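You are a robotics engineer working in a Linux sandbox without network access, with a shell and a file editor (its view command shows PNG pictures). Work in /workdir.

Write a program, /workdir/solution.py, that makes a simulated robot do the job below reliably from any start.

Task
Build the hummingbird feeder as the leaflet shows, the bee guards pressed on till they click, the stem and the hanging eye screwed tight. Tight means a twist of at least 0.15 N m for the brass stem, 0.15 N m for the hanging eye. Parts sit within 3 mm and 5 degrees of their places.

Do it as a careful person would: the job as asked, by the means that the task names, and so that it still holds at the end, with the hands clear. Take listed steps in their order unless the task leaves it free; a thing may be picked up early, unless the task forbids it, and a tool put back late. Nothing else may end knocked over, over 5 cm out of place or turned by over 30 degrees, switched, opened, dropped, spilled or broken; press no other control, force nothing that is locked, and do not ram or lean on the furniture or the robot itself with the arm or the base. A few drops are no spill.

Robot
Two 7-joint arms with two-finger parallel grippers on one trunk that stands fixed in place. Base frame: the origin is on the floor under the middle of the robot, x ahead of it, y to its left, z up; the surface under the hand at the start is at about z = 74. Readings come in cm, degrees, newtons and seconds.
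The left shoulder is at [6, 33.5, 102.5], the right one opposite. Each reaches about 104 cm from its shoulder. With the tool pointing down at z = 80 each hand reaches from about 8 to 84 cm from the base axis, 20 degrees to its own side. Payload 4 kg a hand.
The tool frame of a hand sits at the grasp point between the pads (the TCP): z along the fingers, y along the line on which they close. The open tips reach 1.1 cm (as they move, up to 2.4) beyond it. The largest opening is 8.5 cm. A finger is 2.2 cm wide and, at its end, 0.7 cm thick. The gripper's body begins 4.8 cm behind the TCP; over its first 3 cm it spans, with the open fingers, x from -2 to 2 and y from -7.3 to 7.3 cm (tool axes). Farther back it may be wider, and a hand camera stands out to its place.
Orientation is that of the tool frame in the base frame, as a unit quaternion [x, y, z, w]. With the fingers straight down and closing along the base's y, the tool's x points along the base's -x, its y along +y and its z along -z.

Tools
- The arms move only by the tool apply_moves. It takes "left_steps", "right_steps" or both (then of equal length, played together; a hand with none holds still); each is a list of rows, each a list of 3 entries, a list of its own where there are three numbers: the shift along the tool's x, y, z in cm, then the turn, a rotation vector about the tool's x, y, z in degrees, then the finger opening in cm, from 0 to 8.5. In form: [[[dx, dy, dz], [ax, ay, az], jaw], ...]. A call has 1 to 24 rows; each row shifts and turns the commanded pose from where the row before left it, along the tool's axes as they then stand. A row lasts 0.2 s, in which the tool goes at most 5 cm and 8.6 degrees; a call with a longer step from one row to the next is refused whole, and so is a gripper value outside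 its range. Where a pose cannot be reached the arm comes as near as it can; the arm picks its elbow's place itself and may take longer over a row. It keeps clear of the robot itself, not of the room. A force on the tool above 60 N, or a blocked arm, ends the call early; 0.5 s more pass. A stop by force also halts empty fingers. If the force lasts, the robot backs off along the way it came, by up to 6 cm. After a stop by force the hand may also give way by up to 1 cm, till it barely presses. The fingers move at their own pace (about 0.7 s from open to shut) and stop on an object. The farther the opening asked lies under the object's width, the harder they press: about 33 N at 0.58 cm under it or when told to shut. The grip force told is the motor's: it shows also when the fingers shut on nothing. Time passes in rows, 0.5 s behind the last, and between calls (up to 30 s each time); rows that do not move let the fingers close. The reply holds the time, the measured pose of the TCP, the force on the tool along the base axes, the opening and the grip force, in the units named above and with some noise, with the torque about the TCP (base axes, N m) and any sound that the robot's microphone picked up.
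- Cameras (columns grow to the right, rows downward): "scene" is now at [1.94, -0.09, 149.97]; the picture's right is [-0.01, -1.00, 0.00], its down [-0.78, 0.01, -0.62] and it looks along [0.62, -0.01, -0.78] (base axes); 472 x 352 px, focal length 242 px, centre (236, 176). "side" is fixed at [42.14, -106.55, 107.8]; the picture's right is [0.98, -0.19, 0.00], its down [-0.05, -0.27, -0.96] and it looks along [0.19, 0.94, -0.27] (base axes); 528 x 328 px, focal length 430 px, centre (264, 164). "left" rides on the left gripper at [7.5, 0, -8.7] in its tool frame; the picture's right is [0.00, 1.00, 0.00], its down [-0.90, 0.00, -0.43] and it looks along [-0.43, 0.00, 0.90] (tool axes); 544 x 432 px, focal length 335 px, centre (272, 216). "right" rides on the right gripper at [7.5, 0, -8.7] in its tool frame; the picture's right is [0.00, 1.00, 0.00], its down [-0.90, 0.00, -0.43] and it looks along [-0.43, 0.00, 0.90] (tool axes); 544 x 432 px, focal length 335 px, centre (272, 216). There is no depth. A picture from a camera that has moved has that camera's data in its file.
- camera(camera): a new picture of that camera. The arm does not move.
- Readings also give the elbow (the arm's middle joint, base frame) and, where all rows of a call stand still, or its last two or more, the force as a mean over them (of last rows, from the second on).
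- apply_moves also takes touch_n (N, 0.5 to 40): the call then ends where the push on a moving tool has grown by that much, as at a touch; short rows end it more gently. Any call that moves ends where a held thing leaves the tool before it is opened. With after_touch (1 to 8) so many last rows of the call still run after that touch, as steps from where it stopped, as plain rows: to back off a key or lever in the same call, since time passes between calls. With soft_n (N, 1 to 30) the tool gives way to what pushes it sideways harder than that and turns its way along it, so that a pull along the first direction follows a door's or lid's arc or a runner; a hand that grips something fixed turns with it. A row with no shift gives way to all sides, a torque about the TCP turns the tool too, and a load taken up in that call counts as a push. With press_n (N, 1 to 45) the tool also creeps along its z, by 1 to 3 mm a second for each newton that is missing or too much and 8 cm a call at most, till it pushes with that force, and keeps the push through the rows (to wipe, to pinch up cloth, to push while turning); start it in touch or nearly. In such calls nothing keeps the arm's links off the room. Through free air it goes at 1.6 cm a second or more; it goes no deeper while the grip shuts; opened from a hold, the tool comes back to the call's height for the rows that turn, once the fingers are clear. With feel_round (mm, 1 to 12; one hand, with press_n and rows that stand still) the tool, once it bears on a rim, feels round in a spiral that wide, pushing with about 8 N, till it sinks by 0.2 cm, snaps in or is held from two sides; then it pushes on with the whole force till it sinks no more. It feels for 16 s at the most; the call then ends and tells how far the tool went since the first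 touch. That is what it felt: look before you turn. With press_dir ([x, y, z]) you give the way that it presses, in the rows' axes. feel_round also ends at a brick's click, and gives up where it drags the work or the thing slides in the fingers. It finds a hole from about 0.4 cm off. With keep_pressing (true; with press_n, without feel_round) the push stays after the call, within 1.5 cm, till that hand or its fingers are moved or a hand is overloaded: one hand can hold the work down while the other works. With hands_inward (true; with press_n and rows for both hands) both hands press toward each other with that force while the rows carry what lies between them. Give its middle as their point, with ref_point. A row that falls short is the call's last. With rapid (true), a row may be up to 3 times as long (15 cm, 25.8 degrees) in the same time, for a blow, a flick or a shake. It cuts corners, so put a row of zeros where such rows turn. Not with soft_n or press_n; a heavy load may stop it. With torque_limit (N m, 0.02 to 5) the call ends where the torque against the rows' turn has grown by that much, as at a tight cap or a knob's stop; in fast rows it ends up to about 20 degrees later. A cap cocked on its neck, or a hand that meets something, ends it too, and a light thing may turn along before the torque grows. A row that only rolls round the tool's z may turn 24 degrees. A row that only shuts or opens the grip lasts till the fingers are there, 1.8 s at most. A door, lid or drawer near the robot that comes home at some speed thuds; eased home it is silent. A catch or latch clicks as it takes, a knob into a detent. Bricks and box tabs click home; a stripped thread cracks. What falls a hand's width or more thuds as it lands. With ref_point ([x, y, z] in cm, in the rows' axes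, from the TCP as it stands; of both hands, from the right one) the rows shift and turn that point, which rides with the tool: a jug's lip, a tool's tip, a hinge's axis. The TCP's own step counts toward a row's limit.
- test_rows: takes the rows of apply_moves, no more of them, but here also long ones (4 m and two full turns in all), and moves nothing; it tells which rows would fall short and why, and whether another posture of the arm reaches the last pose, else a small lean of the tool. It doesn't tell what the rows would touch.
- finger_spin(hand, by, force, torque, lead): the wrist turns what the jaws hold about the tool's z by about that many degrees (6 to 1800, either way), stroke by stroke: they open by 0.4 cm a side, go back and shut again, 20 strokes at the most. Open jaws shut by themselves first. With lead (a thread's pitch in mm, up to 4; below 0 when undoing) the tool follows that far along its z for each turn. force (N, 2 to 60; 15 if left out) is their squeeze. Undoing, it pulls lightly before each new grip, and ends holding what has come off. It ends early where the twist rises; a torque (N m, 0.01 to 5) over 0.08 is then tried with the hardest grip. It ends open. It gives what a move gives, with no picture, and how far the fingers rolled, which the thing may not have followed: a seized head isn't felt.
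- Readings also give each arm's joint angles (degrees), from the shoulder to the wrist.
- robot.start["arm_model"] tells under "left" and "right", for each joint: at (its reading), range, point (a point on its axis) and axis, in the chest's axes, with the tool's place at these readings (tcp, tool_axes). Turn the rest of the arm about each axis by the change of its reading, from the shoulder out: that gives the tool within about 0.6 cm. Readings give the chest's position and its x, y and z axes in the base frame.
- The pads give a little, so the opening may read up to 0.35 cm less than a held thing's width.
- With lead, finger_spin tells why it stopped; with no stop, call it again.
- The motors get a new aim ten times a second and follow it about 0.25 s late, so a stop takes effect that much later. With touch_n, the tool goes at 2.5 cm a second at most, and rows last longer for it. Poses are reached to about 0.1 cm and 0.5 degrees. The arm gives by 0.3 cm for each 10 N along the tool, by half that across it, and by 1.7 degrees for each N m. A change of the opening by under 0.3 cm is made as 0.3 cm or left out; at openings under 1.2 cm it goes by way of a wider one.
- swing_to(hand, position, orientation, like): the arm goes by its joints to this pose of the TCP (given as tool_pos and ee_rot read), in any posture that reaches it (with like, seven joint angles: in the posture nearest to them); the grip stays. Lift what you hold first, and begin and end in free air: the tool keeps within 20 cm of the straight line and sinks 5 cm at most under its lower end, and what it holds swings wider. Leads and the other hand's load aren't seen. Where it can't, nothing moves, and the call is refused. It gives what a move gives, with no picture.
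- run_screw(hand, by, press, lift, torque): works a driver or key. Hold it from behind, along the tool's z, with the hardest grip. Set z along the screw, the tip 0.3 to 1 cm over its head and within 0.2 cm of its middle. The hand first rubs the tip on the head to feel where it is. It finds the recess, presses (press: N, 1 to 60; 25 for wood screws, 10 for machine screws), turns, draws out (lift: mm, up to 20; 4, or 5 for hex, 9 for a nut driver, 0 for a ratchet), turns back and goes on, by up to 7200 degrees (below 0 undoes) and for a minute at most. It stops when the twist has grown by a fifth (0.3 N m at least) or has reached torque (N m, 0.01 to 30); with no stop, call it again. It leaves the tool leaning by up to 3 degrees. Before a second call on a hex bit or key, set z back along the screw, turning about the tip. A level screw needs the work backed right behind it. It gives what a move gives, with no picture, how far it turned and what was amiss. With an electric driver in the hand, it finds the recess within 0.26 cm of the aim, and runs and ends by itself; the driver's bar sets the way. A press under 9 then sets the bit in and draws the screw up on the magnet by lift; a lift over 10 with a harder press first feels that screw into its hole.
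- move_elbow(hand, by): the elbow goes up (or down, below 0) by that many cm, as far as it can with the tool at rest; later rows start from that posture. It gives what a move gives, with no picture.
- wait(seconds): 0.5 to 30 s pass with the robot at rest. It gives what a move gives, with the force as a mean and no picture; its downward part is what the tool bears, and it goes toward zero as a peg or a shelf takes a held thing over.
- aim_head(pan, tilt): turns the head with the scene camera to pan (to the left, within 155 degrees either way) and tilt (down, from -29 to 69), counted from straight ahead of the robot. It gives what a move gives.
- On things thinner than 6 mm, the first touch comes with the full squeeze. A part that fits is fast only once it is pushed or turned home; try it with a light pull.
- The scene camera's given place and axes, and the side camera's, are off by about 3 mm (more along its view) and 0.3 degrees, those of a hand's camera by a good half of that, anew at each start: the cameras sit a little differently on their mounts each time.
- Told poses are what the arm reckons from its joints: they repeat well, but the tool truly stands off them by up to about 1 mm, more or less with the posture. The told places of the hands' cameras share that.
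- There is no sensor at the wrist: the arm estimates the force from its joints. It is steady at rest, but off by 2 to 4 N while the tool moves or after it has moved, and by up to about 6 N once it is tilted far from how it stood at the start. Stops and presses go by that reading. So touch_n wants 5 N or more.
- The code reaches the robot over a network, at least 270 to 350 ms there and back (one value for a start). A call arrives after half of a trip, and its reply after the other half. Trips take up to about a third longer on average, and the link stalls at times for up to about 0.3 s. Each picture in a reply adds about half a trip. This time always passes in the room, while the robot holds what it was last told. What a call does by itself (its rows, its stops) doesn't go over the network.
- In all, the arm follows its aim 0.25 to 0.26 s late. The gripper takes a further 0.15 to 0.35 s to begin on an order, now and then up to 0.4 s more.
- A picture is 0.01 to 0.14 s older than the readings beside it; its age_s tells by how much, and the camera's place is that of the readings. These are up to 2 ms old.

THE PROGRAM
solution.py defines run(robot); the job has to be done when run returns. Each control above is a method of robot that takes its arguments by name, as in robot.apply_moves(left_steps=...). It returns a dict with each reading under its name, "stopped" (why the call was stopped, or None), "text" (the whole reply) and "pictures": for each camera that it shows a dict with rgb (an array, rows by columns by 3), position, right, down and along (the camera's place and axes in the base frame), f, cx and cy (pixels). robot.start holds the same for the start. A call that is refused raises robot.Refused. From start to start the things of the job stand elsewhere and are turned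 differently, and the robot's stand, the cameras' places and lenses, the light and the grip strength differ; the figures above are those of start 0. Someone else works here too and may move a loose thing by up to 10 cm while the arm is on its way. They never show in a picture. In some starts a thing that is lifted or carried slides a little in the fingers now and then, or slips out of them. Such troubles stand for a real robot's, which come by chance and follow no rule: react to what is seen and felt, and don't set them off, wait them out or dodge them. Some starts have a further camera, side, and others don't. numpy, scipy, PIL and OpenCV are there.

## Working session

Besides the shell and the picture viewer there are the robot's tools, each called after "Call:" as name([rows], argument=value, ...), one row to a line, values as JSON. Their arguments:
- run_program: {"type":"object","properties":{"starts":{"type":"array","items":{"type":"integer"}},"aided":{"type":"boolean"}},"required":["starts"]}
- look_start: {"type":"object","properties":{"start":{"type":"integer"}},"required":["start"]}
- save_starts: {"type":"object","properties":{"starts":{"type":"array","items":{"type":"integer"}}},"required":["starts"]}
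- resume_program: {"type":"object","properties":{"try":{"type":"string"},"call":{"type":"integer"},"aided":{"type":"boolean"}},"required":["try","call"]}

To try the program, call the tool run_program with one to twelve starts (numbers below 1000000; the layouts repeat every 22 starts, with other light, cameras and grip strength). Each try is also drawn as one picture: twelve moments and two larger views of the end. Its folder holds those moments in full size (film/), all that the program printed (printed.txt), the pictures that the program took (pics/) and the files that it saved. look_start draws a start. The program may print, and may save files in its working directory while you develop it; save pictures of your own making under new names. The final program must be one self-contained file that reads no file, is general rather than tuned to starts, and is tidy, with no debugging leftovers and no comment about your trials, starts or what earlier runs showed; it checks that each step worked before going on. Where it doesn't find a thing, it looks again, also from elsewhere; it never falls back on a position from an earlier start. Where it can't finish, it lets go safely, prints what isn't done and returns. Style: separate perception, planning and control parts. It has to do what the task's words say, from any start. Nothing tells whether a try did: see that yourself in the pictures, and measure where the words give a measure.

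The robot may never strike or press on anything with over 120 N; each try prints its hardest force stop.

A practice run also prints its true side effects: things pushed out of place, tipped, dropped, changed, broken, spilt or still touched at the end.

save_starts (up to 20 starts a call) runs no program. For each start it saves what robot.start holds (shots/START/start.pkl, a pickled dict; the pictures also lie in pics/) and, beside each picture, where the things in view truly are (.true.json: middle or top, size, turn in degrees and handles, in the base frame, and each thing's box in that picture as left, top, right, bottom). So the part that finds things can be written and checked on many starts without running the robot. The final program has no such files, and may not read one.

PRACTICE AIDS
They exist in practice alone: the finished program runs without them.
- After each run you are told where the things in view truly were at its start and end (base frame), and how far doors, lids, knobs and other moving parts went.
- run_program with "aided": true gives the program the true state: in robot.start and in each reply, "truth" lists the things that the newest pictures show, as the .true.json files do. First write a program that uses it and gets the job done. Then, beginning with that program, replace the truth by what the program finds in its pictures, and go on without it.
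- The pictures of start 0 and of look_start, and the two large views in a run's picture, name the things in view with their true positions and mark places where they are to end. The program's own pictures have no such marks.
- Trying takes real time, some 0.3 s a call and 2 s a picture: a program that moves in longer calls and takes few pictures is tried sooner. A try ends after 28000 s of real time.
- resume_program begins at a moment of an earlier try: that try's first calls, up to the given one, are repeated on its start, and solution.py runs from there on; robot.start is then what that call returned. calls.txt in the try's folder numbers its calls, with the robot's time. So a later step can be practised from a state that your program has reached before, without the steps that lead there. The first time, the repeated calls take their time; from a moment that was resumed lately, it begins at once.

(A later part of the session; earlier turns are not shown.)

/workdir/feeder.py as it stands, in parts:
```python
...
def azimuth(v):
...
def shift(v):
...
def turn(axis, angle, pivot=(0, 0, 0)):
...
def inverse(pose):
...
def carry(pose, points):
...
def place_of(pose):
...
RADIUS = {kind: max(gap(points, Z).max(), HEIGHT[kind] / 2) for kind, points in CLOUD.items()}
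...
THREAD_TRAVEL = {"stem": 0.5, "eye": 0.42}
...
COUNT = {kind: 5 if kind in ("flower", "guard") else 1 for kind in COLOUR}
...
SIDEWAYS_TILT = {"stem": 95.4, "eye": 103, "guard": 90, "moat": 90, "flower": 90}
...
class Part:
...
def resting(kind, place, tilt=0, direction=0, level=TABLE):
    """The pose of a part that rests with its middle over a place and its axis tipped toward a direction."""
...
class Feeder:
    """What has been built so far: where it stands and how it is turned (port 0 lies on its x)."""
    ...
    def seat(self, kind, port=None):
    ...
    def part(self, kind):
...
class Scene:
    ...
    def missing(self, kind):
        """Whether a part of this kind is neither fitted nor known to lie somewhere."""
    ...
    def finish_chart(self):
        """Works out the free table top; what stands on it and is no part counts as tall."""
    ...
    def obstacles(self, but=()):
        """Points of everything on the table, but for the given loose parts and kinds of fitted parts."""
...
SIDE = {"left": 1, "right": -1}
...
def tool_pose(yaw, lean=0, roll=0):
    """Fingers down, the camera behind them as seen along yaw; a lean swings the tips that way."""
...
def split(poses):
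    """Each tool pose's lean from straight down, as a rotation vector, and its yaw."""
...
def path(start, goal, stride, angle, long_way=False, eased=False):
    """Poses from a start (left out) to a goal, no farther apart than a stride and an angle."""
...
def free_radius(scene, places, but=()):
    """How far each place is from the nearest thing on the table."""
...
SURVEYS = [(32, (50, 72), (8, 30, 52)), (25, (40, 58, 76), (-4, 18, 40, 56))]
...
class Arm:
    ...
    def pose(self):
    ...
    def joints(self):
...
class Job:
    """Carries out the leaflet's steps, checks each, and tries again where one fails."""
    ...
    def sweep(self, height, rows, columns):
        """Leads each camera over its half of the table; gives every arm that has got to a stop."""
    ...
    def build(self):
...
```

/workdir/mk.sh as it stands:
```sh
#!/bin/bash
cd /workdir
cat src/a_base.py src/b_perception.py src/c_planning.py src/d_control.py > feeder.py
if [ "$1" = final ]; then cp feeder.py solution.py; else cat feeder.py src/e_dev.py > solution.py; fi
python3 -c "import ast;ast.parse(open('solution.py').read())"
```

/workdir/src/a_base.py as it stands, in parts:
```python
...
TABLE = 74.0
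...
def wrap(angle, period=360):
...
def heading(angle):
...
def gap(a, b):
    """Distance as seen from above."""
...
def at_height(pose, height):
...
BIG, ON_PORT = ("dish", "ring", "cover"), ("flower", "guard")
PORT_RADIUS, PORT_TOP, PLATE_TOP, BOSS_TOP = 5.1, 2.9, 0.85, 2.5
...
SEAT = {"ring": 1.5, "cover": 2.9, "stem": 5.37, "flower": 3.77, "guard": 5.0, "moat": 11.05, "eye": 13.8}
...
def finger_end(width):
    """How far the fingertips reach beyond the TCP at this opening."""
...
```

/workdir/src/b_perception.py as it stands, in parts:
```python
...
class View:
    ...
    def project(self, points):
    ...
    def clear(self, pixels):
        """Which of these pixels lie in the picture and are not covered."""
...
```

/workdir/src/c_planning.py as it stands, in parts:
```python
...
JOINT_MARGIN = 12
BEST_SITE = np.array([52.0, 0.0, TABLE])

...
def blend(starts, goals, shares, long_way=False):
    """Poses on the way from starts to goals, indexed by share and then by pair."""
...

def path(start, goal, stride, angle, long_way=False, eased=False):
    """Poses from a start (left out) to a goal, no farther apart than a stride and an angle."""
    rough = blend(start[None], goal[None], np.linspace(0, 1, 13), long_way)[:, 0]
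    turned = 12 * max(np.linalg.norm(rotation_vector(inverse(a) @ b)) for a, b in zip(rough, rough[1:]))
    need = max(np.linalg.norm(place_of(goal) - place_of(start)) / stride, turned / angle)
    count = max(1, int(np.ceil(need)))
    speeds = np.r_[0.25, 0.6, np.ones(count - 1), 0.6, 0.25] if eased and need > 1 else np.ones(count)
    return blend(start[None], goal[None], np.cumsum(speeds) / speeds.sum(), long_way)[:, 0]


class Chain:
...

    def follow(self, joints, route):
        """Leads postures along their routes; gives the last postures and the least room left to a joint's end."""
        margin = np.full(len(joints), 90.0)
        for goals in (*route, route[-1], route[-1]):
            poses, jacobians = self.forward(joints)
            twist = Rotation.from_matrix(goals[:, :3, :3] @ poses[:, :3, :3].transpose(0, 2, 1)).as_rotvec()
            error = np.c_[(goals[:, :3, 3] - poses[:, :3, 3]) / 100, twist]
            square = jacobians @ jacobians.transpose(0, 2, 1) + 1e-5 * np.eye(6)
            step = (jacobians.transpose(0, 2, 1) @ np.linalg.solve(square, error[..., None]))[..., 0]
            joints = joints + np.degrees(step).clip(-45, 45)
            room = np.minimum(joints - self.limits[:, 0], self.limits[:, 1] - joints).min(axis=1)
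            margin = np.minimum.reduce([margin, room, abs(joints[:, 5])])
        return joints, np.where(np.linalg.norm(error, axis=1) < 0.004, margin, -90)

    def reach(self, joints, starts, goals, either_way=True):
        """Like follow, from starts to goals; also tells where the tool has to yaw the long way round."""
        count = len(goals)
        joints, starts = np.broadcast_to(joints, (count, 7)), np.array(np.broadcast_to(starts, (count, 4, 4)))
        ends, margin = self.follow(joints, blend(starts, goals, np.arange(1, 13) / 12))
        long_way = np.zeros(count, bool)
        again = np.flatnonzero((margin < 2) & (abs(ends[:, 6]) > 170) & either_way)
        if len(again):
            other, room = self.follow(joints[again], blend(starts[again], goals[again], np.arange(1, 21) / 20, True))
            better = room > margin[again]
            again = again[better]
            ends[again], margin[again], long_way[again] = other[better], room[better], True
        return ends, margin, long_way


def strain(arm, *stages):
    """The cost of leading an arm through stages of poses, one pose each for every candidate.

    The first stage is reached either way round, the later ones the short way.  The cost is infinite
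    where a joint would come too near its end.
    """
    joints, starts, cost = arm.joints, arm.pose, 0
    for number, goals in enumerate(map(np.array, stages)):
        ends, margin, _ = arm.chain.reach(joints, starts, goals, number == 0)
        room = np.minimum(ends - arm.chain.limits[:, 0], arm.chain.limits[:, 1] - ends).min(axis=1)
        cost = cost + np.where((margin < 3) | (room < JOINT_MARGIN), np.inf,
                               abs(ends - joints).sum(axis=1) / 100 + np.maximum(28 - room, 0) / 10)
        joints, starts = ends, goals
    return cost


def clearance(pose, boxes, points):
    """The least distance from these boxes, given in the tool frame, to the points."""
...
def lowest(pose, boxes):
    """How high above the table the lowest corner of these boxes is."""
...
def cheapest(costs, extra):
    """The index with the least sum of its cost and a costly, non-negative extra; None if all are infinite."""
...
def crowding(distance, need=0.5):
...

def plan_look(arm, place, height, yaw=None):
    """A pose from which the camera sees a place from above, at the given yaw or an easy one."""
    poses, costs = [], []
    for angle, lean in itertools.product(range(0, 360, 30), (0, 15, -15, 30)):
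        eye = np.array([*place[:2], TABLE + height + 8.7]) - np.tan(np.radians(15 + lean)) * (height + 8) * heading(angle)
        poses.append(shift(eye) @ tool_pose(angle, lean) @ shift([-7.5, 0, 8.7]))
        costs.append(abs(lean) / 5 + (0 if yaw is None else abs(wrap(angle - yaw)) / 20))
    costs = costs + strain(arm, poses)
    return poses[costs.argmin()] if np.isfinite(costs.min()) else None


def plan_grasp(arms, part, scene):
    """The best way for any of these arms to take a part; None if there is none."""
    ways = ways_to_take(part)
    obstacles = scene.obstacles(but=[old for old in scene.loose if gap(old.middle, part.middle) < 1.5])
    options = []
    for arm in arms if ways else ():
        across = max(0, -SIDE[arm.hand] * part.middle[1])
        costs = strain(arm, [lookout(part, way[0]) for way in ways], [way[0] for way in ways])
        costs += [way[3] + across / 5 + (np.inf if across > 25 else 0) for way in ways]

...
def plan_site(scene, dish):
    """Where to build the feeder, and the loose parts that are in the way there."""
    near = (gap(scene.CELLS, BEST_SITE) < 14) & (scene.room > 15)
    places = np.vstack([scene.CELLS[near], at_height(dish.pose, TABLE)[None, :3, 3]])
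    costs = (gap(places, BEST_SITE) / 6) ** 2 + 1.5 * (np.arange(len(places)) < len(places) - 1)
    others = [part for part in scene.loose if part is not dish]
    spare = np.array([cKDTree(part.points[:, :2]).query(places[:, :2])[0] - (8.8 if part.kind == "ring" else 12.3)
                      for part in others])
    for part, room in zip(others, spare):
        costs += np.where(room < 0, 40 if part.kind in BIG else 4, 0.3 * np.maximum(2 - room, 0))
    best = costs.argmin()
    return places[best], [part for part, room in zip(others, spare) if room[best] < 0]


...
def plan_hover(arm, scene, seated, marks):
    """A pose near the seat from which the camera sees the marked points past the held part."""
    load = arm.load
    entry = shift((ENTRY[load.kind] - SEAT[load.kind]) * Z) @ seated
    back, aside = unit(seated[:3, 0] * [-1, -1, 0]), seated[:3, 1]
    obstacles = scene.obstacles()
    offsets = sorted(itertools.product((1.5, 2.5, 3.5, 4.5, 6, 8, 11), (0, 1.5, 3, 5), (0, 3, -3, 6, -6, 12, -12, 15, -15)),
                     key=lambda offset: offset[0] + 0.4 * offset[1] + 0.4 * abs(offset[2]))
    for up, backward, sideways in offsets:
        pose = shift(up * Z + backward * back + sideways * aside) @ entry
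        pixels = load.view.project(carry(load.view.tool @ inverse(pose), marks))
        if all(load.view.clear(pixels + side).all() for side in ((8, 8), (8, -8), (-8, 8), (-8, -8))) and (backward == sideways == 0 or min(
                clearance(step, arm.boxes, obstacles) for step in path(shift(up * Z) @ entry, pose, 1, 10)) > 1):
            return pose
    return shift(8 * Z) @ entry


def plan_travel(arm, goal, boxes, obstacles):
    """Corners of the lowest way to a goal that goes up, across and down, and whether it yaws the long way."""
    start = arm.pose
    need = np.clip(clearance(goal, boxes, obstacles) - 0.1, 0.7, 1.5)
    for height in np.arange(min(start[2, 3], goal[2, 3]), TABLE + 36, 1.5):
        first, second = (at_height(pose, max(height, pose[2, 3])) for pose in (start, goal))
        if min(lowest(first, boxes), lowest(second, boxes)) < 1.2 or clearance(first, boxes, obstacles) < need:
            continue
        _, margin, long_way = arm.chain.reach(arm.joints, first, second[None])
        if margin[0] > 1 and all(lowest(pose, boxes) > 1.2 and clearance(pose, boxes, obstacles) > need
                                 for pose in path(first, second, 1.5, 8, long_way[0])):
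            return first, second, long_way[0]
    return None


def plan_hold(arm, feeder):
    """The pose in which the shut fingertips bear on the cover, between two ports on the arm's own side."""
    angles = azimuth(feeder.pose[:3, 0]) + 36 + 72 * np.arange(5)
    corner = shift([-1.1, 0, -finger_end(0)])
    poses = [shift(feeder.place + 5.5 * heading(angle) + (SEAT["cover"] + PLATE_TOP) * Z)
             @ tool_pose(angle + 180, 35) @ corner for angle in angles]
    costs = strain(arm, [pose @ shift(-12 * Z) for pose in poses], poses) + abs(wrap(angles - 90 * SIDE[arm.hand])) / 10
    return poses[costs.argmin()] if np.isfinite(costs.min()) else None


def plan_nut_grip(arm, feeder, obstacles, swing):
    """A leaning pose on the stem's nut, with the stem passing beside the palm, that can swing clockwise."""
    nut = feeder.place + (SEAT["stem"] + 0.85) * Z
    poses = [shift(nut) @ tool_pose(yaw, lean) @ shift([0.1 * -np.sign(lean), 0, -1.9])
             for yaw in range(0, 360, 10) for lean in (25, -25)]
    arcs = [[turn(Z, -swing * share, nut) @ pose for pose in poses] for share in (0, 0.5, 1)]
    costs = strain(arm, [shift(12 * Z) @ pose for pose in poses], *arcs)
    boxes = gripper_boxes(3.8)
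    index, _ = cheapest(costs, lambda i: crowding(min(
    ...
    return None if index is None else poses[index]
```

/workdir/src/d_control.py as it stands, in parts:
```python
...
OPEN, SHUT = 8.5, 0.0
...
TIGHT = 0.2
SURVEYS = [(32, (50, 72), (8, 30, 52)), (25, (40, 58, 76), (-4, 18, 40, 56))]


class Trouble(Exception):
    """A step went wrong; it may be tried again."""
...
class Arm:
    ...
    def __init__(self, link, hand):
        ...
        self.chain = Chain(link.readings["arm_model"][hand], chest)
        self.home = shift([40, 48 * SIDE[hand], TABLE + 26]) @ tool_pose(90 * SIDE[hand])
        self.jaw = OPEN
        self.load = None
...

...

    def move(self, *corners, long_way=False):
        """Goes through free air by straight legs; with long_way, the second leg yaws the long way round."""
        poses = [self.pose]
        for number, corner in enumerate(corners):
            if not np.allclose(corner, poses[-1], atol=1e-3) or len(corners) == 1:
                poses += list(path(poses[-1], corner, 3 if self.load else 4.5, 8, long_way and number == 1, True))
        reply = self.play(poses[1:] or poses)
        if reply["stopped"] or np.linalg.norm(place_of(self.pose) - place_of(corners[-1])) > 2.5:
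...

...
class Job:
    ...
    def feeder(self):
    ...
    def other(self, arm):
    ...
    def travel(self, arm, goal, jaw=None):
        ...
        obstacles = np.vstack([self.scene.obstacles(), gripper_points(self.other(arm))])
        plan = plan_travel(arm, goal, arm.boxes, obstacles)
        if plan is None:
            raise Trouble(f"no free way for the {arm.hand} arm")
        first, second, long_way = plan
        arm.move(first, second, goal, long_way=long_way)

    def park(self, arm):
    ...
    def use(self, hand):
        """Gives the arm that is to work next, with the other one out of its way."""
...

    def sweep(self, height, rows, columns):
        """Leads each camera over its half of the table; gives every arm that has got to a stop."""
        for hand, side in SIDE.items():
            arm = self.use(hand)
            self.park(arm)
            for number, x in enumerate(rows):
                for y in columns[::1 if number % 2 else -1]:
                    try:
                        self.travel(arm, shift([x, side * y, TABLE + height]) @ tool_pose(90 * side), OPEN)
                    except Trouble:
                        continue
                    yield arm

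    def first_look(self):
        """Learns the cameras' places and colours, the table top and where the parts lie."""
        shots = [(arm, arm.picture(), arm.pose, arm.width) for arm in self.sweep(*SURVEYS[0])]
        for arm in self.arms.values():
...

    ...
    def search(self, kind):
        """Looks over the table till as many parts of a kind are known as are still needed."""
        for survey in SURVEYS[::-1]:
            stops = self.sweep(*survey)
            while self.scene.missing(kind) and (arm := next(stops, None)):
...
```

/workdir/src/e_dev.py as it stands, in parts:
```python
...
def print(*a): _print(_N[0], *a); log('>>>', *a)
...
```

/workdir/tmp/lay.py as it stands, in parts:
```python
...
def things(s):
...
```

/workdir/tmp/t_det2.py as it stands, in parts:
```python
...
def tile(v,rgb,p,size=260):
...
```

```bash
cd /workdir; cat > tmp/t_home.py <<'EOF'
import sys,pickle,time; sys.path[:0]=['/workdir','/workdir/tmp']
from feeder import *
np.set_printoptions(suppress=True,precision=1,linewidth=200)
class Mock:
    Refused=RuntimeError
    def __init__(s,st): s.start=st
st=pickle.load(open('shots/0/start.pkl','rb'))
a=Job(Mock(st)).arms['left']
for q0 in ([-42,36,-38,100,26,58,75],[-60,30,-70,95,30,70,100],[-40,28,-45,95,20,70,100]):
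  for p in ([46,48,100],[48,46,98]):
    g=shift(p)@tool_pose(90)
    print(p,a.chain.follow(np.array([q0],float),[g[None]]*3))
EOF
python3 tmp/t_home.py
cat > tmp/mock.py <<'EOF'
import sys,pickle,time,os; sys.path[:0]=['/workdir','/workdir/tmp']
import feeder as F
from feeder import *
import lay, data
np.set_printoptions(suppress=True,precision=1,linewidth=200)
def parts_of(s):
    out=[]
    for t in lay.things(s):
        k=data.NAMES.get(t['name'])
        if not k: continue
        if k=='stem': pose=resting(k,t['centre'],95.4,t['yaw'])
        elif k=='eye': pose=resting(k,t['centre'],103,t['yaw']-90)
        else: pose=resting(k,t['centre'],0,t['yaw'])
        out.append(Part(k,pose))
    return out
class Mock:
    Refused=RuntimeError
    def __init__(s,st): s.start=st; s.calls=0; s.rows=0; s.notes=[]; s.pic=st['pictures']['left']; s.t0=None
    def bind(s,job):
        s.job=job; s.tool0=job.arms['left'].pose; s.w={h:8.5 for h in SIDE}; s.grasp=None
    def out(s,h,pose,q,stopped=None,text='snap'):
        return {h+'_tool_pos':place_of(pose),h+'_ee_rot':Rotation.from_matrix(pose[:3,:3]).as_quat(),h+'_joint angles':q,h+'_width':s.w[h],'stopped':stopped,'text':text,h+'_moment':[0,0,0.3*(s.w[h]<3)]}
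    def apply_moves(s,**k):
        h='left' if 'left_steps' in k else 'right'; a=s.job.arms[h]; pose=a.pose; q=a.joints[None]; s.calls+=1
        rows=k[h+'_steps']; assert 1<=len(rows)<=24
        obst=s.job.scene.obstacles(); route=[]
        for d,r,j in rows:
            s.rows+=1
            assert np.linalg.norm(d)<=5 and (np.linalg.norm(r)<=8.6 or np.linalg.norm(r[:2])<1e-3 and np.linalg.norm(r)<=24),(d,r)
            st=shift(d); st[:3,:3]=Rotation.from_rotvec(r,degrees=True).as_matrix(); pose=pose@st; route.append(pose[None])
        q,m=a.chain.follow(q,route)
        if m[0]<1: s.notes.append(f'MARGIN {m[0]:.0f} {h} {sys._getframe(4).f_code.co_name}/{sys._getframe(5).f_code.co_name} {q[0]}')
        s.w[h]=j if j>0 else (a.load.width if a.load else s.grasp or 0.5)
        return s.out(h,pose,q[0])
    def wait(s,seconds): return {}
    def swing_to(s,hand,position,orientation,like):
        a=s.job.arms[hand]; s.notes.append(f'swing {hand}'); q,m=a.chain.follow(np.array([like]),[a.home[None]]); return s.out(hand,a.home,q[0])
    def camera(s,camera):
        T=s.job.arms[camera].pose@inverse(s.tool0); p=dict(s.pic); p['position']=carry(T,p['position'])
        for n in('right','down','along'): p[n]=T[:3,:3]@p[n]
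        s.calls+=1
        return {'pictures':{camera:p}}
def play(seed):
    st=pickle.load(open(f'shots/{seed}/start.pkl','rb')); m=Mock(st); job=Job(m); m.bind(job)
    parts=parts_of(seed); sc=job.scene
    def first_look():
        for a in job.sweep(*SURVEYS[0]): a.table=np.array([130,160,120.])
        sc.loose=list(parts); C=sc.CELLS; sc.viewed[:]=True; sc.bare=(C[...,0]>23)&(C[...,0]<100)&(abs(C[...,1])<72); sc.finish_chart()
        for kind in COUNT:
            while sc.missing(kind):
                p=sc.CELLS[(free_radius(sc,sc.CELLS)>RADIUS[kind]+4)&(sc.room>14)]; m.notes.append('added '+kind); sc.loose.append(Part(kind,resting(kind,p[np.random.RandomState(0).randint(len(p))],SIDEWAYS_TILT[kind]*(kind in THREAD_TRAVEL))))
    job.first_look=first_look
    sc.note=lambda v: list(sc.loose)
    def sight(arm,part):
        m.calls+=1
        if part not in sc.loose: sc.loose.append(part)
        part.pose=resting(part.kind,part.middle,*( (0,azimuth(part.pose[:3,0])) if part.standing else (SIDEWAYS_TILT[part.kind],azimuth(part.pose[:3,2]))))
        return part
    job.sight=sight
    p0=job.pinch
    def pinch(arm,part,grasp):
        m.grasp=grasp.handle.width; p0(arm,part,grasp); lean=np.degrees(np.linalg.norm(split(grasp.pose[None])[0]))
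        if grasp.purpose!='fit' or lean>1: m.notes.append(f'{part.kind}:{grasp.purpose}{lean:.0f}')
    job.pinch=pinch
    F.measure_held=lambda v,p,turns=(): p.pose
    n=[0]
    def follow(f,v):
        if sys._getframe(1).f_code.co_name=='screw_down':
            n[0]+=1
            if n[0]%3==0: f.pose=f.pose@turn(Z,-33)
        return True
    Feeder.follow=follow; Feeder.shows=lambda *a: True; Feeder.find_ports=lambda *a: True
    Feeder.port_place=lambda f,v,port: f.seat('cover',port)[:3,3]
    F.print=lambda *a: m.notes.append(' '.join(a)) if 'twist' not in a[0] else None
    t=time.time(); job.build()
    print(seed,m.calls,m.rows,f'{time.time()-t:.0f}s',job.site[:2],'; '.join(m.notes))
if __name__=='__main__':
    for s in (map(int,sys.argv[1:]) if sys.argv[1:] else range(22)): play(s)
EOF
```

```text
[46, 48, 100] (array([[-52.7,  25.4, -47. ,  91.5,  19.3,  71.6,  92.2]]), array([45.4]))
[48, 46, 98] (array([[-47.6,  28.1, -45.7,  91.6,  21.1,  69.3,  87.7]]), array([47.7]))
[46, 48, 100] (array([[-59.4,  30.2, -60.3,  91.3,  27. ,  74.4,  85. ]]), array([42.6]))
[48, 46, 98] (array([[-53.6,  32.4, -57.7,  91.4,  28.5,  72.2,  81. ]]), array([44.8]))
[46, 48, 100] (array([[-49. ,  23.7, -40.8,  91.6,  16.2,  70.7,  95.2]]), array([46.3]))
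[48, 46, 98] (array([[-44.1,  26.4, -39.7,  91.7,  17.8,  68.4,  90.7]]), array([48.6]))
```

```bash
cd /workdir; sed -i 's/^PARK_JOINTS = .*/PARK_JOINTS = np.array([-47.6, 28.1, -45.7, 91.6, 21.1, 69.3, 87.7])/' src/c_planning.py; sed -i 's/shift(\[40, 48 \* SIDE\[hand\], TABLE + 26\])/shift([48, 46 * SIDE[hand], TABLE + 24])/' src/d_control.py; ./mk.sh; timeout 550 python3 tmp/mock.py 0 1 2 2>&1 | tail -30
```

```text
0 100 514 4s [58. -2.] swing left; Trouble: no free way for the right arm.; Trouble: no free way for the right arm.; Trouble: no free way for the right arm.; Trouble: no free way for the right arm.; Trouble: no free way for the right arm.; Not done: cover put on, brass stem put on, brass stem screwed down, brass stem tightened, flower put on, flower put on, flower put on, flower put on, flower put on, bee guard put on, bee guard put on, bee guard put on, bee guard put on, bee guard put on, ant moat put on, hanging eye put on, hanging eye screwed down, hanging eye tightened.
1 303 2079 11s [55.  0.] swing left; stem:raise40; guard:fit15; guard:fit8; eye:bring0; eye:raise45; The feeder is built.
2 91 477 4s [62.1 -1.2] swing right; swing left; Trouble: no free way for the right arm.; Trouble: no free way for the right arm.; Trouble: no free way for the right arm.; Trouble: no free way for the right arm.; Trouble: no free way for the right arm.; Not done: cover put on, brass stem put on, brass stem screwed down, brass stem tightened, flower put on, flower put on, flower put on, flower put on, flower put on, bee guard put on, bee guard put on, bee guard put on, bee guard put on, bee guard put on, ant moat put on, hanging eye put on, hanging eye screwed down, hanging eye tightened.
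```

```bash
cd /workdir; cat > tmp/dbg.py <<'EOF'
import sys; sys.path[:0]=['/workdir','/workdir/tmp']
from mock import *
pt=F.plan_travel
def spy(arm,goal,boxes,obst):
    r=pt(arm,goal,boxes,obst)
    if r is None:
        print('FAIL',sys._getframe(2).f_code.co_name,arm.hand,place_of(arm.pose),split(arm.pose[None]),place_of(goal),split(goal[None]),arm.joints)
        for h in (85,90,95,100):
            a,b=at_height(arm.pose,h),at_height(goal,h)
            print('  ',h,arm.chain.reach(arm.joints,a,b[None]),clearance(a,boxes,obst),clearance(b,boxes,obst))
        sys.exit()
    return r
F.plan_travel=spy
play(int(sys.argv[1]))
EOF
python3 tmp/dbg.py 0; python3 tmp/dbg.py 2
```

```text
FAIL sweep left [ 50.   8. 106.] (array([[ 0.,  0., -0.]]), array([90.])) [ 72.   8. 106.] (array([[ 0., -0.,  0.]]), array([90.])) [  5.7  33.9 -45.9  66.9  23.6  88.2  43. ]
   85 (array([[ 14.8,  71.5, -35.8,  23.8,  33.7,  88.9,  61.6]]), array([21.8]), array([False])) 3.0 3.0
   90 (array([[ 17.3,  71.2, -35.9,  13.5,  34.1,  97.7,  64.7]]), array([11.5]), array([False])) 3.0 3.0
   95 (array([[ 26.3,  78.1, -35.1, -19.2,  38.1, 116.3,  76.2]]), array([-90.]), array([False])) 3.0 3.0
   100 (array([[ 17.7,  63.8, -50.7,  15.2,  49.7, 107.3,  60.8]]), array([-90.]), array([False])) 3.0 3.0
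FAIL sweep left [ 50.   8. 106.] (array([[ 0.,  0., -0.]]), array([90.])) [ 72.   8. 106.] (array([[ 0., -0.,  0.]]), array([90.])) [  5.7  33.9 -45.9  66.9  23.6  88.2  43. ]
   85 (array([[ 14.8,  71.5, -35.8,  23.8,  33.7,  88.9,  61.6]]), array([21.8]), array([False])) 3.0 3.0
   90 (array([[ 17.3,  71.2, -35.9,  13.4,  34.1,  97.7,  64.7]]), array([11.4]), array([False])) 3.0 3.0
   95 (array([[ 26.3,  78.1, -35.1, -19.3,  38.2, 116.4,  76.3]]), array([-90.]), array([False])) 3.0 3.0
   100 (array([[ 17.6,  63.9, -50.8,  15.3,  49.7, 107.3,  60.8]]), array([-90.]), array([False])) 3.0 3.0
```

```bash
cd /workdir; python3 - <<'EOF'
p='/workdir/src/d_control.py'; s=open(p).read()
s=s.replace("SURVEYS = [(32, (50, 72), (8, 30, 52)), (25, (40, 58, 76), (-4, 18, 40, 56))]\n","")
s=s.replace('''    def sweep(self, height, rows, columns):
        """Leads each camera over its half of the table; gives every arm that has got to a stop."""
        for hand, side in SIDE.items():
            arm = self.use(hand)
            self.park(arm)
            for number, x in enumerate(rows):
                for y in columns[::1 if number % 2 else -1]:
                    try:
                        self.travel(arm, shift([x, side * y, TABLE + height]) @ tool_pose(90 * side), OPEN)
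                    except Trouble:
                        continue
                    yield arm
''','''    def sweep(self, close):
        """Leads each camera over its half of the table; gives the arm at every stop that it gets to."""
        for hand, side in SIDE.items():
            arm = self.use(hand)
            self.park(arm)
            for pose in survey_poses(side, close):
                try:
                    self.travel(arm, pose, OPEN)
                except Trouble:
                    continue
                yield arm
''')
s=s.replace("self.sweep(*SURVEYS[0])","self.sweep(close=False)")
s=s.replace('''        for survey in SURVEYS[::-1]:
            stops = self.sweep(*survey)''','''        for close in (True, False):
            stops = self.sweep(close)''')
open(p,'w').write(s)
p='/workdir/src/c_planning.py'; s=open(p).read()
s=s.replace('''def plan_look(''','''def survey_poses(side, close):
    """Poses from which one camera sees all of its half of the table."""
    height, rows, columns = ((24, ((40, 0), (57, 0), (74, 18)), (54, 36, 16, -2)) if close
                             else (32, ((48, 0), (65, 14)), (48, 28, 6)))
    return [shift([x, side * y, TABLE + height]) @ turn(Y, -lean) @ tool_pose(90 * side)
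            for number, (x, lean) in enumerate(rows) for y in columns[::-1 if number % 2 else 1]]


def plan_look(''')
open(p,'w').write(s)
EOF
sed -i 's/job.sweep(\*SURVEYS\[0\])/job.sweep(False)/' tmp/mock.py; ./mk.sh; python3 tmp/dbg.py 0; python3 tmp/dbg.py 2
```

```text
FAIL line_up right [ 63.2 -29.7  77.5] (array([[-0., -0.,  0.]]), array([-60.])) [67.8  5.6 87.4] (array([[-0., -0.,  0.]]), array([-38.])) [-17.   59.4 -41.1  76.7  41.3  59.1  88.8]
   85 (array([[ 30.3,  78. , -42.8,   6.6,  41.9,  97. , 107.2]]), array([-90.]), array([False])) 3.0 3.0
   90 (array([[ 34.2,  78.2, -42.1,  -6. ,  42.7, 106.4, 111.9]]), array([-90.]), array([False])) 3.0 3.0
   95 (array([[ 33.9,  71.1, -46.7,   1.1,  48.7, 108. , 108.2]]), array([-90.]), array([False])) 3.0 3.0
   100 (array([[ 25.8,  58.1, -61. ,  34.6,  42. , 113.6,  99.8]]), array([-90.]), array([False])) 3.0 3.0
FAIL line_up right [ 61.1 -24.1  77.5] (array([[-0., -0.,  0.]]), array([-60.])) [73.6  3.4 87.4] (array([[-0., -0.,  0.]]), array([-54.])) [-12.9  58.8 -43.2  80.3  43.6  58.2  80.3]
   85 (array([[ 28.9,  95.7, -25.1, -64. ,  66.6, 132. , 143.1]]), array([-90.]), array([False])) 3.0 3.0
   90 (array([[ 14.6,  64.7, -56.8,  28.1,  39.1,  97.6,  95.1]]), array([-90.]), array([False])) 3.0 3.0
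   95 (array([[ 35.6,  77.4, -36.1, -50.7,  64.4, 118. , 112.8]]), array([-90.]), array([False])) 3.0 3.0
   100 (array([[ 40.8,  79.2, -39.1, -19. ,  57.1, 126.6, 115.3]]), array([-90.]), array([False])) 3.0 3.0
```

```bash
cd /workdir; python3 - <<'EOF'
p='/workdir/src/c_planning.py'; s=open(p).read()
s=s.replace("BEST_SITE = np.array([52.0, 0.0, TABLE])","BEST_SITE = np.array([50.0, 0.0, TABLE])")
s=s.replace("near = (gap(scene.CELLS, BEST_SITE) < 14)","near = (gap(scene.CELLS, BEST_SITE) < 10)")
s=s.replace("costs = (gap(places, BEST_SITE) / 6) ** 2 +","costs = (gap(places, BEST_SITE) / 4) ** 2 +")
a=s.index("    offsets = sorted(itertools.product((1.5"); b=s.index("def plan_travel")
s=s[:a]+'''    poses, costs = [], []
    for up, backward, sideways in itertools.product((1.5, 2.5, 3.5, 4.5, 6, 8, 11), (0, 1.5, 3, 5),
                                                    (0, 3, -3, 6, -6, 12, -12, 15, -15)):
        pose = shift(up * Z + backward * back + sideways * aside) @ entry
        pixels = load.view.project(carry(load.view.tool @ inverse(pose), marks))
        in_view = all(load.view.clear(pixels + side).all() for side in ((8, 8), (8, -8), (-8, 8), (-8, -8)))
        poses.append(pose)
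        costs.append(up + 0.4 * backward + 0.4 * abs(sideways) + (0 if in_view else 50 - 2 * up))

    def in_the_way(index):
        way = path(at_height(entry, poses[index][2, 3]), poses[index], 1, 10)
        return crowding(min(clearance(step, arm.boxes, obstacles) for step in way), 1)

    index, _ = cheapest(costs + strain(arm, poses) / 4, in_the_way)
    return shift(6 * Z) @ entry if index is None else poses[index]


'''+s[b:]
open(p,'w').write(s)
EOF
./mk.sh; timeout 570 python3 tmp/mock.py 2>&1 | cut -c1-420
```

```text
0 309 2122 12s [57. -1.] swing left; stem:raise40; flower:fit15; MARGIN -11 right travel/line_up [ 24.1  33.7 -16.9  95.   26.2  42.4 -50.8]; eye:bring0; eye:raise45; The feeder is built.; swing left
1 308 2064 11s [53. -1.] swing left; stem:raise40; guard:fit15; guard:fit8; MARGIN -0 right travel/line_up [ 11.6  50.2 -53.   68.4  46.9  78.7  90.2]; eye:bring0; eye:raise45; The feeder is built.
2 303 2023 13s [62.1 -1.2] swing right; swing left; stem:bring0; stem:raise40; swing left; guard:fit15; guard:fit15; guard:fit15; eye:bring0; eye:raise45; The feeder is built.
3 299 1990 11s [46. -3.] swing left; cover:fit15; stem:raise40; flower:fit8; guard:fit8; moat:fit15; eye:raise45; The feeder is built.; swing left
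4 491 2431 16s [49.  1.] swing left; stem:raise40; flower:fit8; guard:fit15; guard:fit15; MARGIN -82 right travel/line_up [ 35.4 100.8   7.5 -80.    6.9 149.1 -42. ]; MARGIN -88 right travel/line_up [ 48.2 111.3   7.4 -86.3  13.8 148.6 -57. ]; MARGIN -88 right insert/fit [ 46.8 113.4   7.1 -86.1  13.3 146.1 -56.5]; MARGIN -89 right insert/fit [ 46.9 115.1   7.  -86.7  13.3 145.1 -56.9]; MARGIN -90 right press_home/fi
5 313 2001 11s [50.  5.] cover:fit8; stem:raise40; swing left; guard:fit15; swing right; eye:raise45; The feeder is built.
6 296 2013 11s [45.9  5.1] swing left; stem:bring0; stem:raise40; swing left; guard:fit15; moat:fit15; eye:raise45; MARGIN 0 right hold_down/tighten [ -6.6  52.3 -43.7 118.7 -67.5  -3.6 -51.9]; The feeder is built.; swing left
7 319 2166 11s [46.  5.] swing left; stem:bring19; stem:raise40; flower:fit8; flower:fit8; flower:fit15; MARGIN -71 right travel/line_up [ 40.4  96.3 -12.4 -69.1  37.1 143.6 -32.7]; MARGIN -71 right travel/line_up [ 67.  102.6 -21.9 -60.1  50.2 135.1 -92.6]; MARGIN -68 right insert/fit [ 65.  106.4 -21.1 -66.   50.3 136.2 -88.2]; MARGIN -69 right insert/fit [ 65.6 109.4 -22.  -67.3  49.4 134.4 -89.2]; MARGIN -69 righ
8 314 2097 12s [49.5 -0.9] swing left; stem:bring40; stem:raise40; flower:fit15; flower:bring32; Trouble: no free way for the right arm.; eye:raise45; The feeder is built.; swing left
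9 298 2036 11s [44.  4.] swing left; stem:raise40; dish:fit8; cover:fit8; guard:fit8; moat:fit15; eye:raise45; The feeder is built.
10 319 2090 11s [48.  0.] swing left; stem:raise40; flower:bring24; guard:fit15; guard:bring32; eye:raise45; The feeder is built.; swing right
11 318 2173 12s [50. -2.] swing left; stem:bring0; stem:raise40; flower:fit8; swing right; moat:fit15; eye:bring15; eye:raise45; The feeder is built.; swing left
12 864 4035 17s [49.  2.] swing left; dish:fit8; stem:raise40; Trouble: no flower is to be seen.; Trouble: no flower is to be seen.; Trouble: no flower is to be seen.; Trouble: no flower is to be seen.; Trouble: no flower is to be seen.; Not done: flower put on, bee guard put on, bee guard put on, bee guard put on, bee guard put on, bee guard put on, ant moat put on, hanging eye put on, hanging eye screwed down, hang
13 308 2124 11s [49. -2.] swing right; swing left; stem:raise40; flower:fit15; guard:bring24; guard:fit8; eye:raise45; The feeder is built.
14 329 2223 11s [41.  3.] swing right; stem:bring0; stem:raise40; guard:fit15; guard:bring24; guard:fit8; eye:bring0; eye:raise45; The feeder is built.; swing left
15 309 2130 12s [50.  0.] swing right; swing left; stem:bring15; stem:raise40; flower:fit8; flower:fit8; MARGIN -76 right travel/line_up [ 29.6  97.4 -12.2 -73.8  36.1 147.6 -29.6]; MARGIN -77 right travel/line_up [ 60.  107.2 -21.2 -73.7  45.  138.9 -73.6]; MARGIN -78 right insert/fit [ 57.2 108.9 -20.8 -76.1  44.7 139.2 -70.3]; MARGIN -79 right insert/fit [ 57.8 112.  -21.9 -77.4  43.6 137.2 -71.2]; MARGIN -79 righ
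16 315 2075 12s [48. -2.] swing left; stem:raise40; swing left; guard:bring24; swing right; eye:raise45; The feeder is built.
17 284 1281 12s [45. -1.] added guard; stem:raise40; MARGIN 1 left travel/put_down [-31.8  52.5   2.5  96.3 110.7 -61.8 -29.2]; Trouble: no fit grip on the brass stem.; Trouble: no fit grip on the brass stem.; Trouble: no fit grip on the brass stem.; Trouble: no fit grip on the brass stem.; Trouble: no fit grip on the brass stem.; Not done: brass stem put on, brass stem screwed down, brass stem tightened, flower put 
18 315 2051 12s [54.  6.] swing left; stem:bring15; stem:raise40; flower:fit15; MARGIN -48 right travel/line_up [ 47.3  89.8 -13.  -41.6  35.5 129.6 -79.8]; MARGIN -42 right travel/line_up [  57.1   95.7  -16.9  -38.8   37.   125.7 -102.3]; MARGIN -49 right insert/fit [ 55.4 100.2 -15.9 -46.4  37.2 127.8 -97.8]; MARGIN -50 right insert/fit [ 55.7 103.2 -16.3 -48.   36.7 126.3 -98.2]; MARGIN -50 right let_go/fit [ 55.
19 338 2203 12s [43.  6.] swing right; swing left; stem:bring0; stem:raise40; flower:fit8; MARGIN -75 right travel/line_up [ 53.9  98.4 -12.1 -72.9  26.1 151.8  75.5]; MARGIN -82 right travel/line_up [ 57.2 108.6 -13.2 -79.9  24.5 148.4  75.3]; MARGIN -81 right insert/fit [ 58.9 110.2 -14.3 -78.9  24.2 145.7  73.5]; MARGIN -82 right insert/fit [ 59.1 111.9 -14.6 -79.6  23.9 144.7  73.4]; MARGIN -83 right press_home/f
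20 297 2048 10s [46. -6.] swing left; stem:bring0; stem:raise40; flower:fit8; moat:fit8; eye:raise45; MARGIN 0 left travel/take [ -1.8  38.5 -40.9 132.9 100.8  57.8  30.3]; The feeder is built.; swing left
21 318 2160 12s [50.  0.] swing right; swing left; stem:bring0; stem:raise40; flower:fit15; flower:fit8; moat:bring32; eye:raise45; The feeder is built.; swing left
```

```bash
cd /workdir; python3 - <<'EOF'
p='/workdir/src/c_planning.py'; s=open(p).read()
s=s.replace("40 if part.kind in BIG else 4","7 if part.kind in BIG else 4")
s=s.replace('''        margin = np.full(len(joints), 90.0)
        for goals''','''        margin, bend = np.full(len(joints), 90.0), np.sign(joints[:, 5])
        for goals''')
s=s.replace("np.minimum.reduce([margin, room, abs(joints[:, 5])])","np.minimum.reduce([margin, room, bend * joints[:, 5]])")
a=s.index("def plan_travel"); b=s.index("def plan_hold")
s=s[:a]+'''def plan_travel(arm, goal, obstacles):
    """The corners of a low, free way to a goal that goes up, across and down; None if there is none."""
    start, boxes = arm.pose, arm.boxes
    need = np.clip(clearance(goal, boxes, obstacles) - 0.1, 0.7, 1.5)

    def free(pose):
        return lowest(pose, boxes) > 1.2 and clearance(pose, boxes, obstacles) > need

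    def clear_lifts(pose):
        least = next((up for up in range(25) if free(shift(up * Z) @ pose)), 25)
        return least + np.array([0, 3, 6, 10, 15])

    ways = np.array(list(itertools.product(clear_lifts(start), clear_lifts(goal), (0, 5, 11, 18), (0, 1))))
    firsts, seconds = (np.array([shift(up * Z) @ pose for up in ups]) for pose, ups in zip((start, goal), ways.T))
    middles = blend(firsts, seconds, [0.5], ways[:, 3] > 0)[0]
    middles[:, 2, 3] += ways[:, 2]
    corners = np.array([np.broadcast_to(start, firsts.shape), firsts, middles, seconds,
                        np.broadcast_to(goal, firsts.shape)])
    route = [poses for here, there, count in zip(corners, corners[1:], (3, 10, 10, 3))
             for poses in blend(here, there, np.arange(1, count + 1) / count)]
    ends, margin = arm.chain.follow(np.tile(arm.joints, (len(ways), 1)), route)
    costs = ways @ [1, 0.7, 1.2, 15] + np.where(margin < 2, np.inf, np.maximum(12 - margin, 0))
    index, _ = cheapest(costs + 2 * np.maximum(15 - arm.chain.room(ends), 0), lambda i: 0 if all(
        free(pose) for leg in (1, 2) for pose in path(corners[leg, i], corners[leg + 1, i], 1.5, 8)) else np.inf)
    if index is None:
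        return None
    return corners[[1, 2, 3, 4] if ways[index, 2:].any() else [1, 3, 4], index]


'''+s[b:]
s=s.replace('''            room = np.minimum(joints - self.limits[:, 0], self.limits[:, 1] - joints).min(axis=1)
            margin = np.minimum.reduce([margin, room, bend''','''            margin = np.minimum.reduce([margin, self.room(joints), bend''')
s=s.replace('''    def follow(self, joints, route):''','''    def room(self, joints):
        """For a batch of postures, the least angle left to the end of a joint."""
        return np.minimum(joints - self.limits[:, 0], self.limits[:, 1] - joints).min(axis=1)

    def follow(self, joints, route):''')
s=s.replace("np.minimum(ends - arm.chain.limits[:, 0], arm.chain.limits[:, 1] - ends).min(axis=1)","arm.chain.room(ends)")
s=s.replace('''        """Like follow, from starts to goals; also tells where the tool has to yaw the long way round."""''','''        """Like follow, from starts to goals; where the last joint runs out, the tool may yaw the other way round."""''')
s=s.replace("        long_way = np.zeros(count, bool)\n","")
s=s.replace('''            ends[again], margin[again], long_way[again] = other[better], room[better], True
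        return ends, margin, long_way''','''            ends[again], margin[again] = other[better], room[better]
        return ends, margin''')
s=s.replace("ends, margin, _ = arm.chain.reach","ends, margin = arm.chain.reach")
s=s.replace("def path(start, goal, stride, angle, long_way=False, eased=False):","def path(start, goal, stride, angle, eased=False):")
s=s.replace("np.linspace(0, 1, 13), long_way)","np.linspace(0, 1, 13))").replace("np.cumsum(speeds) / speeds.sum(), long_way)","np.cumsum(speeds) / speeds.sum())")
a=s.index("def plan_hold"); b=s.index("def plan_nut_grip")
s=s[:a]+'''def plan_hold(arm, feeder):
    """The pose in which the shut fingertips bear on the cover, between two ports on the arm's own side."""
    poses, costs = [], []
    for angle, lean in itertools.product(azimuth(feeder.pose[:3, 0]) + 36 + 72 * np.arange(5), (35, -35, 42, -42)):
        spot = feeder.place + 5.7 * heading(angle) + (SEAT["cover"] + PLATE_TOP) * Z
        corner = np.array([1.1 * np.sign(lean), 0, finger_end(0)])
        poses.append(shift(spot) @ tool_pose(angle + 180 * (lean > 0), lean) @ shift(-corner))
        costs.append(abs(wrap(angle - 90 * SIDE[arm.hand])) / 10 + abs(lean - 35) / 12)
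    costs = costs + strain(arm, [pose @ shift(-12 * Z) for pose in poses], poses)
    return poses[costs.argmin()] if np.isfinite(costs.min()) else None


'''+s[b:]
open(p,'w').write(s)
p='/workdir/src/d_control.py'; s=open(p).read()
s=s.replace('''        plan = plan_travel(arm, goal, arm.boxes, obstacles)
        if plan is None:
            raise Trouble(f"no free way for the {arm.hand} arm")
        first, second, long_way = plan
        arm.move(first, second, goal, long_way=long_way)''','''        corners = plan_travel(arm, goal, obstacles)
        if corners is None:
            raise Trouble(f"no free way for the {arm.hand} arm")
        arm.move(*corners)''')
s=s.replace('''    def move(self, *corners, long_way=False):
        """Goes through free air by straight legs; with long_way, the second leg yaws the long way round."""
        poses = [self.pose]
        for number, corner in enumerate(corners):
            if not np.allclose(corner, poses[-1], atol=1e-3) or len(corners) == 1:
                poses += list(path(poses[-1], corner, 3 if self.load else 4.5, 8, long_way and number == 1, True))
        reply = self.play(poses[1:] or poses)''','''    def move(self, *corners):
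        """Goes through free air by straight legs."""
        legs = zip([self.pose, *corners], corners)
        reply = self.play([pose for leg in legs for pose in path(*leg, 3 if self.load else 4.5, 8, eased=True)])''')
open(p,'w').write(s)
EOF
python3 - <<'EOF'
p='/workdir/tmp/mock.py'; s=open(p).read()
s=s.replace("        out.append(Part(k,pose))","        if not any(gap(o.middle,t['centre'])<1.5 for o in out): out.append(Part(k,pose))")
s=s.replace("if m[0]<1: s.notes","if m[0]<1 and sum('MARGIN' in n for n in s.notes)<2: s.notes")
open(p,'w').write(s)
EOF
./mk.sh; (timeout 570 python3 tmp/mock.py 0 1 2 3 4 5 6 7 8 9 10 > tmp/o1.txt 2>&1 &  timeout 570 python3 tmp/mock.py 11 12 13 14 15 16 17 18 19 20 21 > tmp/o2.txt 2>&1; wait); cat tmp/o1.txt tmp/o2.txt | cut -c1-420
```

```text
0 311 2248 15s [57. -1.] swing left; stem:raise40; flower:fit15; eye:bring0; eye:raise45; The feeder is built.; swing left
1 309 2174 15s [53. -1.] swing left; stem:raise40; guard:fit15; guard:fit8; eye:bring0; eye:raise45; The feeder is built.
2 306 2162 15s [62.1 -1.2] swing right; swing left; stem:bring0; stem:raise40; swing left; guard:fit15; guard:fit15; guard:fit15; eye:bring0; eye:raise45; The feeder is built.
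3 298 2119 14s [46. -3.] swing left; cover:fit15; stem:raise40; flower:fit8; guard:fit8; moat:fit15; eye:raise45; The feeder is built.; swing left
4 493 2691 20s [49.  1.] swing left; stem:raise40; flower:fit8; guard:fit15; guard:fit15; swing right; eye:bring0; eye:bring0; eye:bring0; eye:bring0; Trouble: no fit grip on the hanging eye.; eye:bring0; eye:bring0; eye:bring0; eye:bring0; Trouble: no fit grip on the hanging eye.; eye:bring0; eye:bring0; eye:bring0; eye:bring0; Trouble: no fit grip on the hanging eye.; eye:bring0; eye:bring0; eye:bring0; eye:bring0;
5 314 2148 14s [50.  5.] cover:fit8; stem:raise40; swing left; guard:fit15; swing right; eye:raise45; The feeder is built.
6 297 2136 14s [45.9  5.1] swing left; stem:bring0; stem:raise40; swing left; guard:fit15; moat:fit15; eye:raise45; MARGIN -8 right hold_down/tighten [ -9.6  54.8 -48.6 118.8 -78.2  -7.8 -39.5]; MARGIN -90 right rise/tighten [ -7.1  43.8 -41.3 118.8 -82.5   2.9 -41.6]; The feeder is built.; swing left
7 327 2289 13s [46.  5.] swing left; stem:bring19; stem:raise40; flower:fit8; flower:fit8; flower:fit15; guard:fit8; swing right; moat:fit15; eye:bring0; eye:raise45; The feeder is built.
8 306 2201 15s [49.5 -0.9] swing left; stem:bring40; stem:raise40; flower:fit15; flower:bring32; eye:raise45; The feeder is built.; swing left
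9 300 2151 14s [44.  4.] swing left; stem:raise40; dish:fit8; cover:fit8; guard:fit8; moat:fit15; eye:raise45; The feeder is built.
10 318 2244 15s [48.  0.] swing left; stem:raise40; flower:bring24; guard:fit15; guard:bring32; eye:raise45; The feeder is built.; swing right
11 318 2297 15s [50. -2.] swing left; stem:bring0; stem:raise40; flower:fit8; swing right; moat:fit15; eye:bring15; eye:raise45; The feeder is built.; swing left
12 866 4867 34s [49.  2.] swing left; dish:fit8; stem:raise40; Trouble: no flower is to be seen.; Trouble: no flower is to be seen.; Trouble: no flower is to be seen.; Trouble: no flower is to be seen.; Trouble: no flower is to be seen.; Not done: flower put on, bee guard put on, bee guard put on, bee guard put on, bee guard put on, bee guard put on, ant moat put on, hanging eye put on, hanging eye screwed down, hang
13 309 2256 12s [49. -2.] swing right; swing left; stem:raise40; flower:fit15; guard:bring24; guard:fit8; eye:raise45; The feeder is built.
14 328 2350 14s [41.  3.] swing right; stem:bring0; stem:raise40; guard:fit15; guard:bring24; guard:fit8; eye:bring0; eye:raise45; The feeder is built.; swing left
15 308 2218 15s [50.  0.] swing right; swing left; stem:bring15; stem:raise40; flower:fit8; flower:fit8; eye:raise45; The feeder is built.; swing left
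16 316 2189 15s [48. -2.] swing left; stem:raise40; swing left; guard:bring24; swing right; eye:raise45; The feeder is built.
17 316 2231 15s [45. -1.] added guard; stem:raise40; swing left; flower:fit8; flower:bring32; guard:bring24; moat:fit8; eye:raise45; MARGIN -3 right hold_down/tighten [-17.5  52.1 -45.9 124.1 -69.1  -2.7 -42.8]; MARGIN -11 right rise/tighten [ -9.2  41.2 -32.4 123.9 -71.5  11.1 -45.7]; The feeder is built.; swing left
18 316 2201 15s [54.  6.] swing left; stem:bring15; stem:raise40; flower:fit15; eye:raise45; The feeder is built.; swing left
19 330 2293 15s [43.  6.] swing right; swing left; stem:bring0; stem:raise40; flower:fit8; moat:bring24; eye:raise45; MARGIN -7 right tighten/attempt [ -34.3   46.1  -67.6  129.7 -130.7   -7.4   14.2]; The feeder is built.; swing left; swing right
20 298 2148 12s [46. -6.] swing left; stem:bring0; stem:raise40; flower:fit8; moat:fit8; eye:raise45; The feeder is built.; swing left
21 319 2272 15s [50.  0.] swing right; swing left; stem:bring0; stem:raise40; flower:fit15; flower:fit8; moat:bring32; eye:raise45; The feeder is built.; swing left
```

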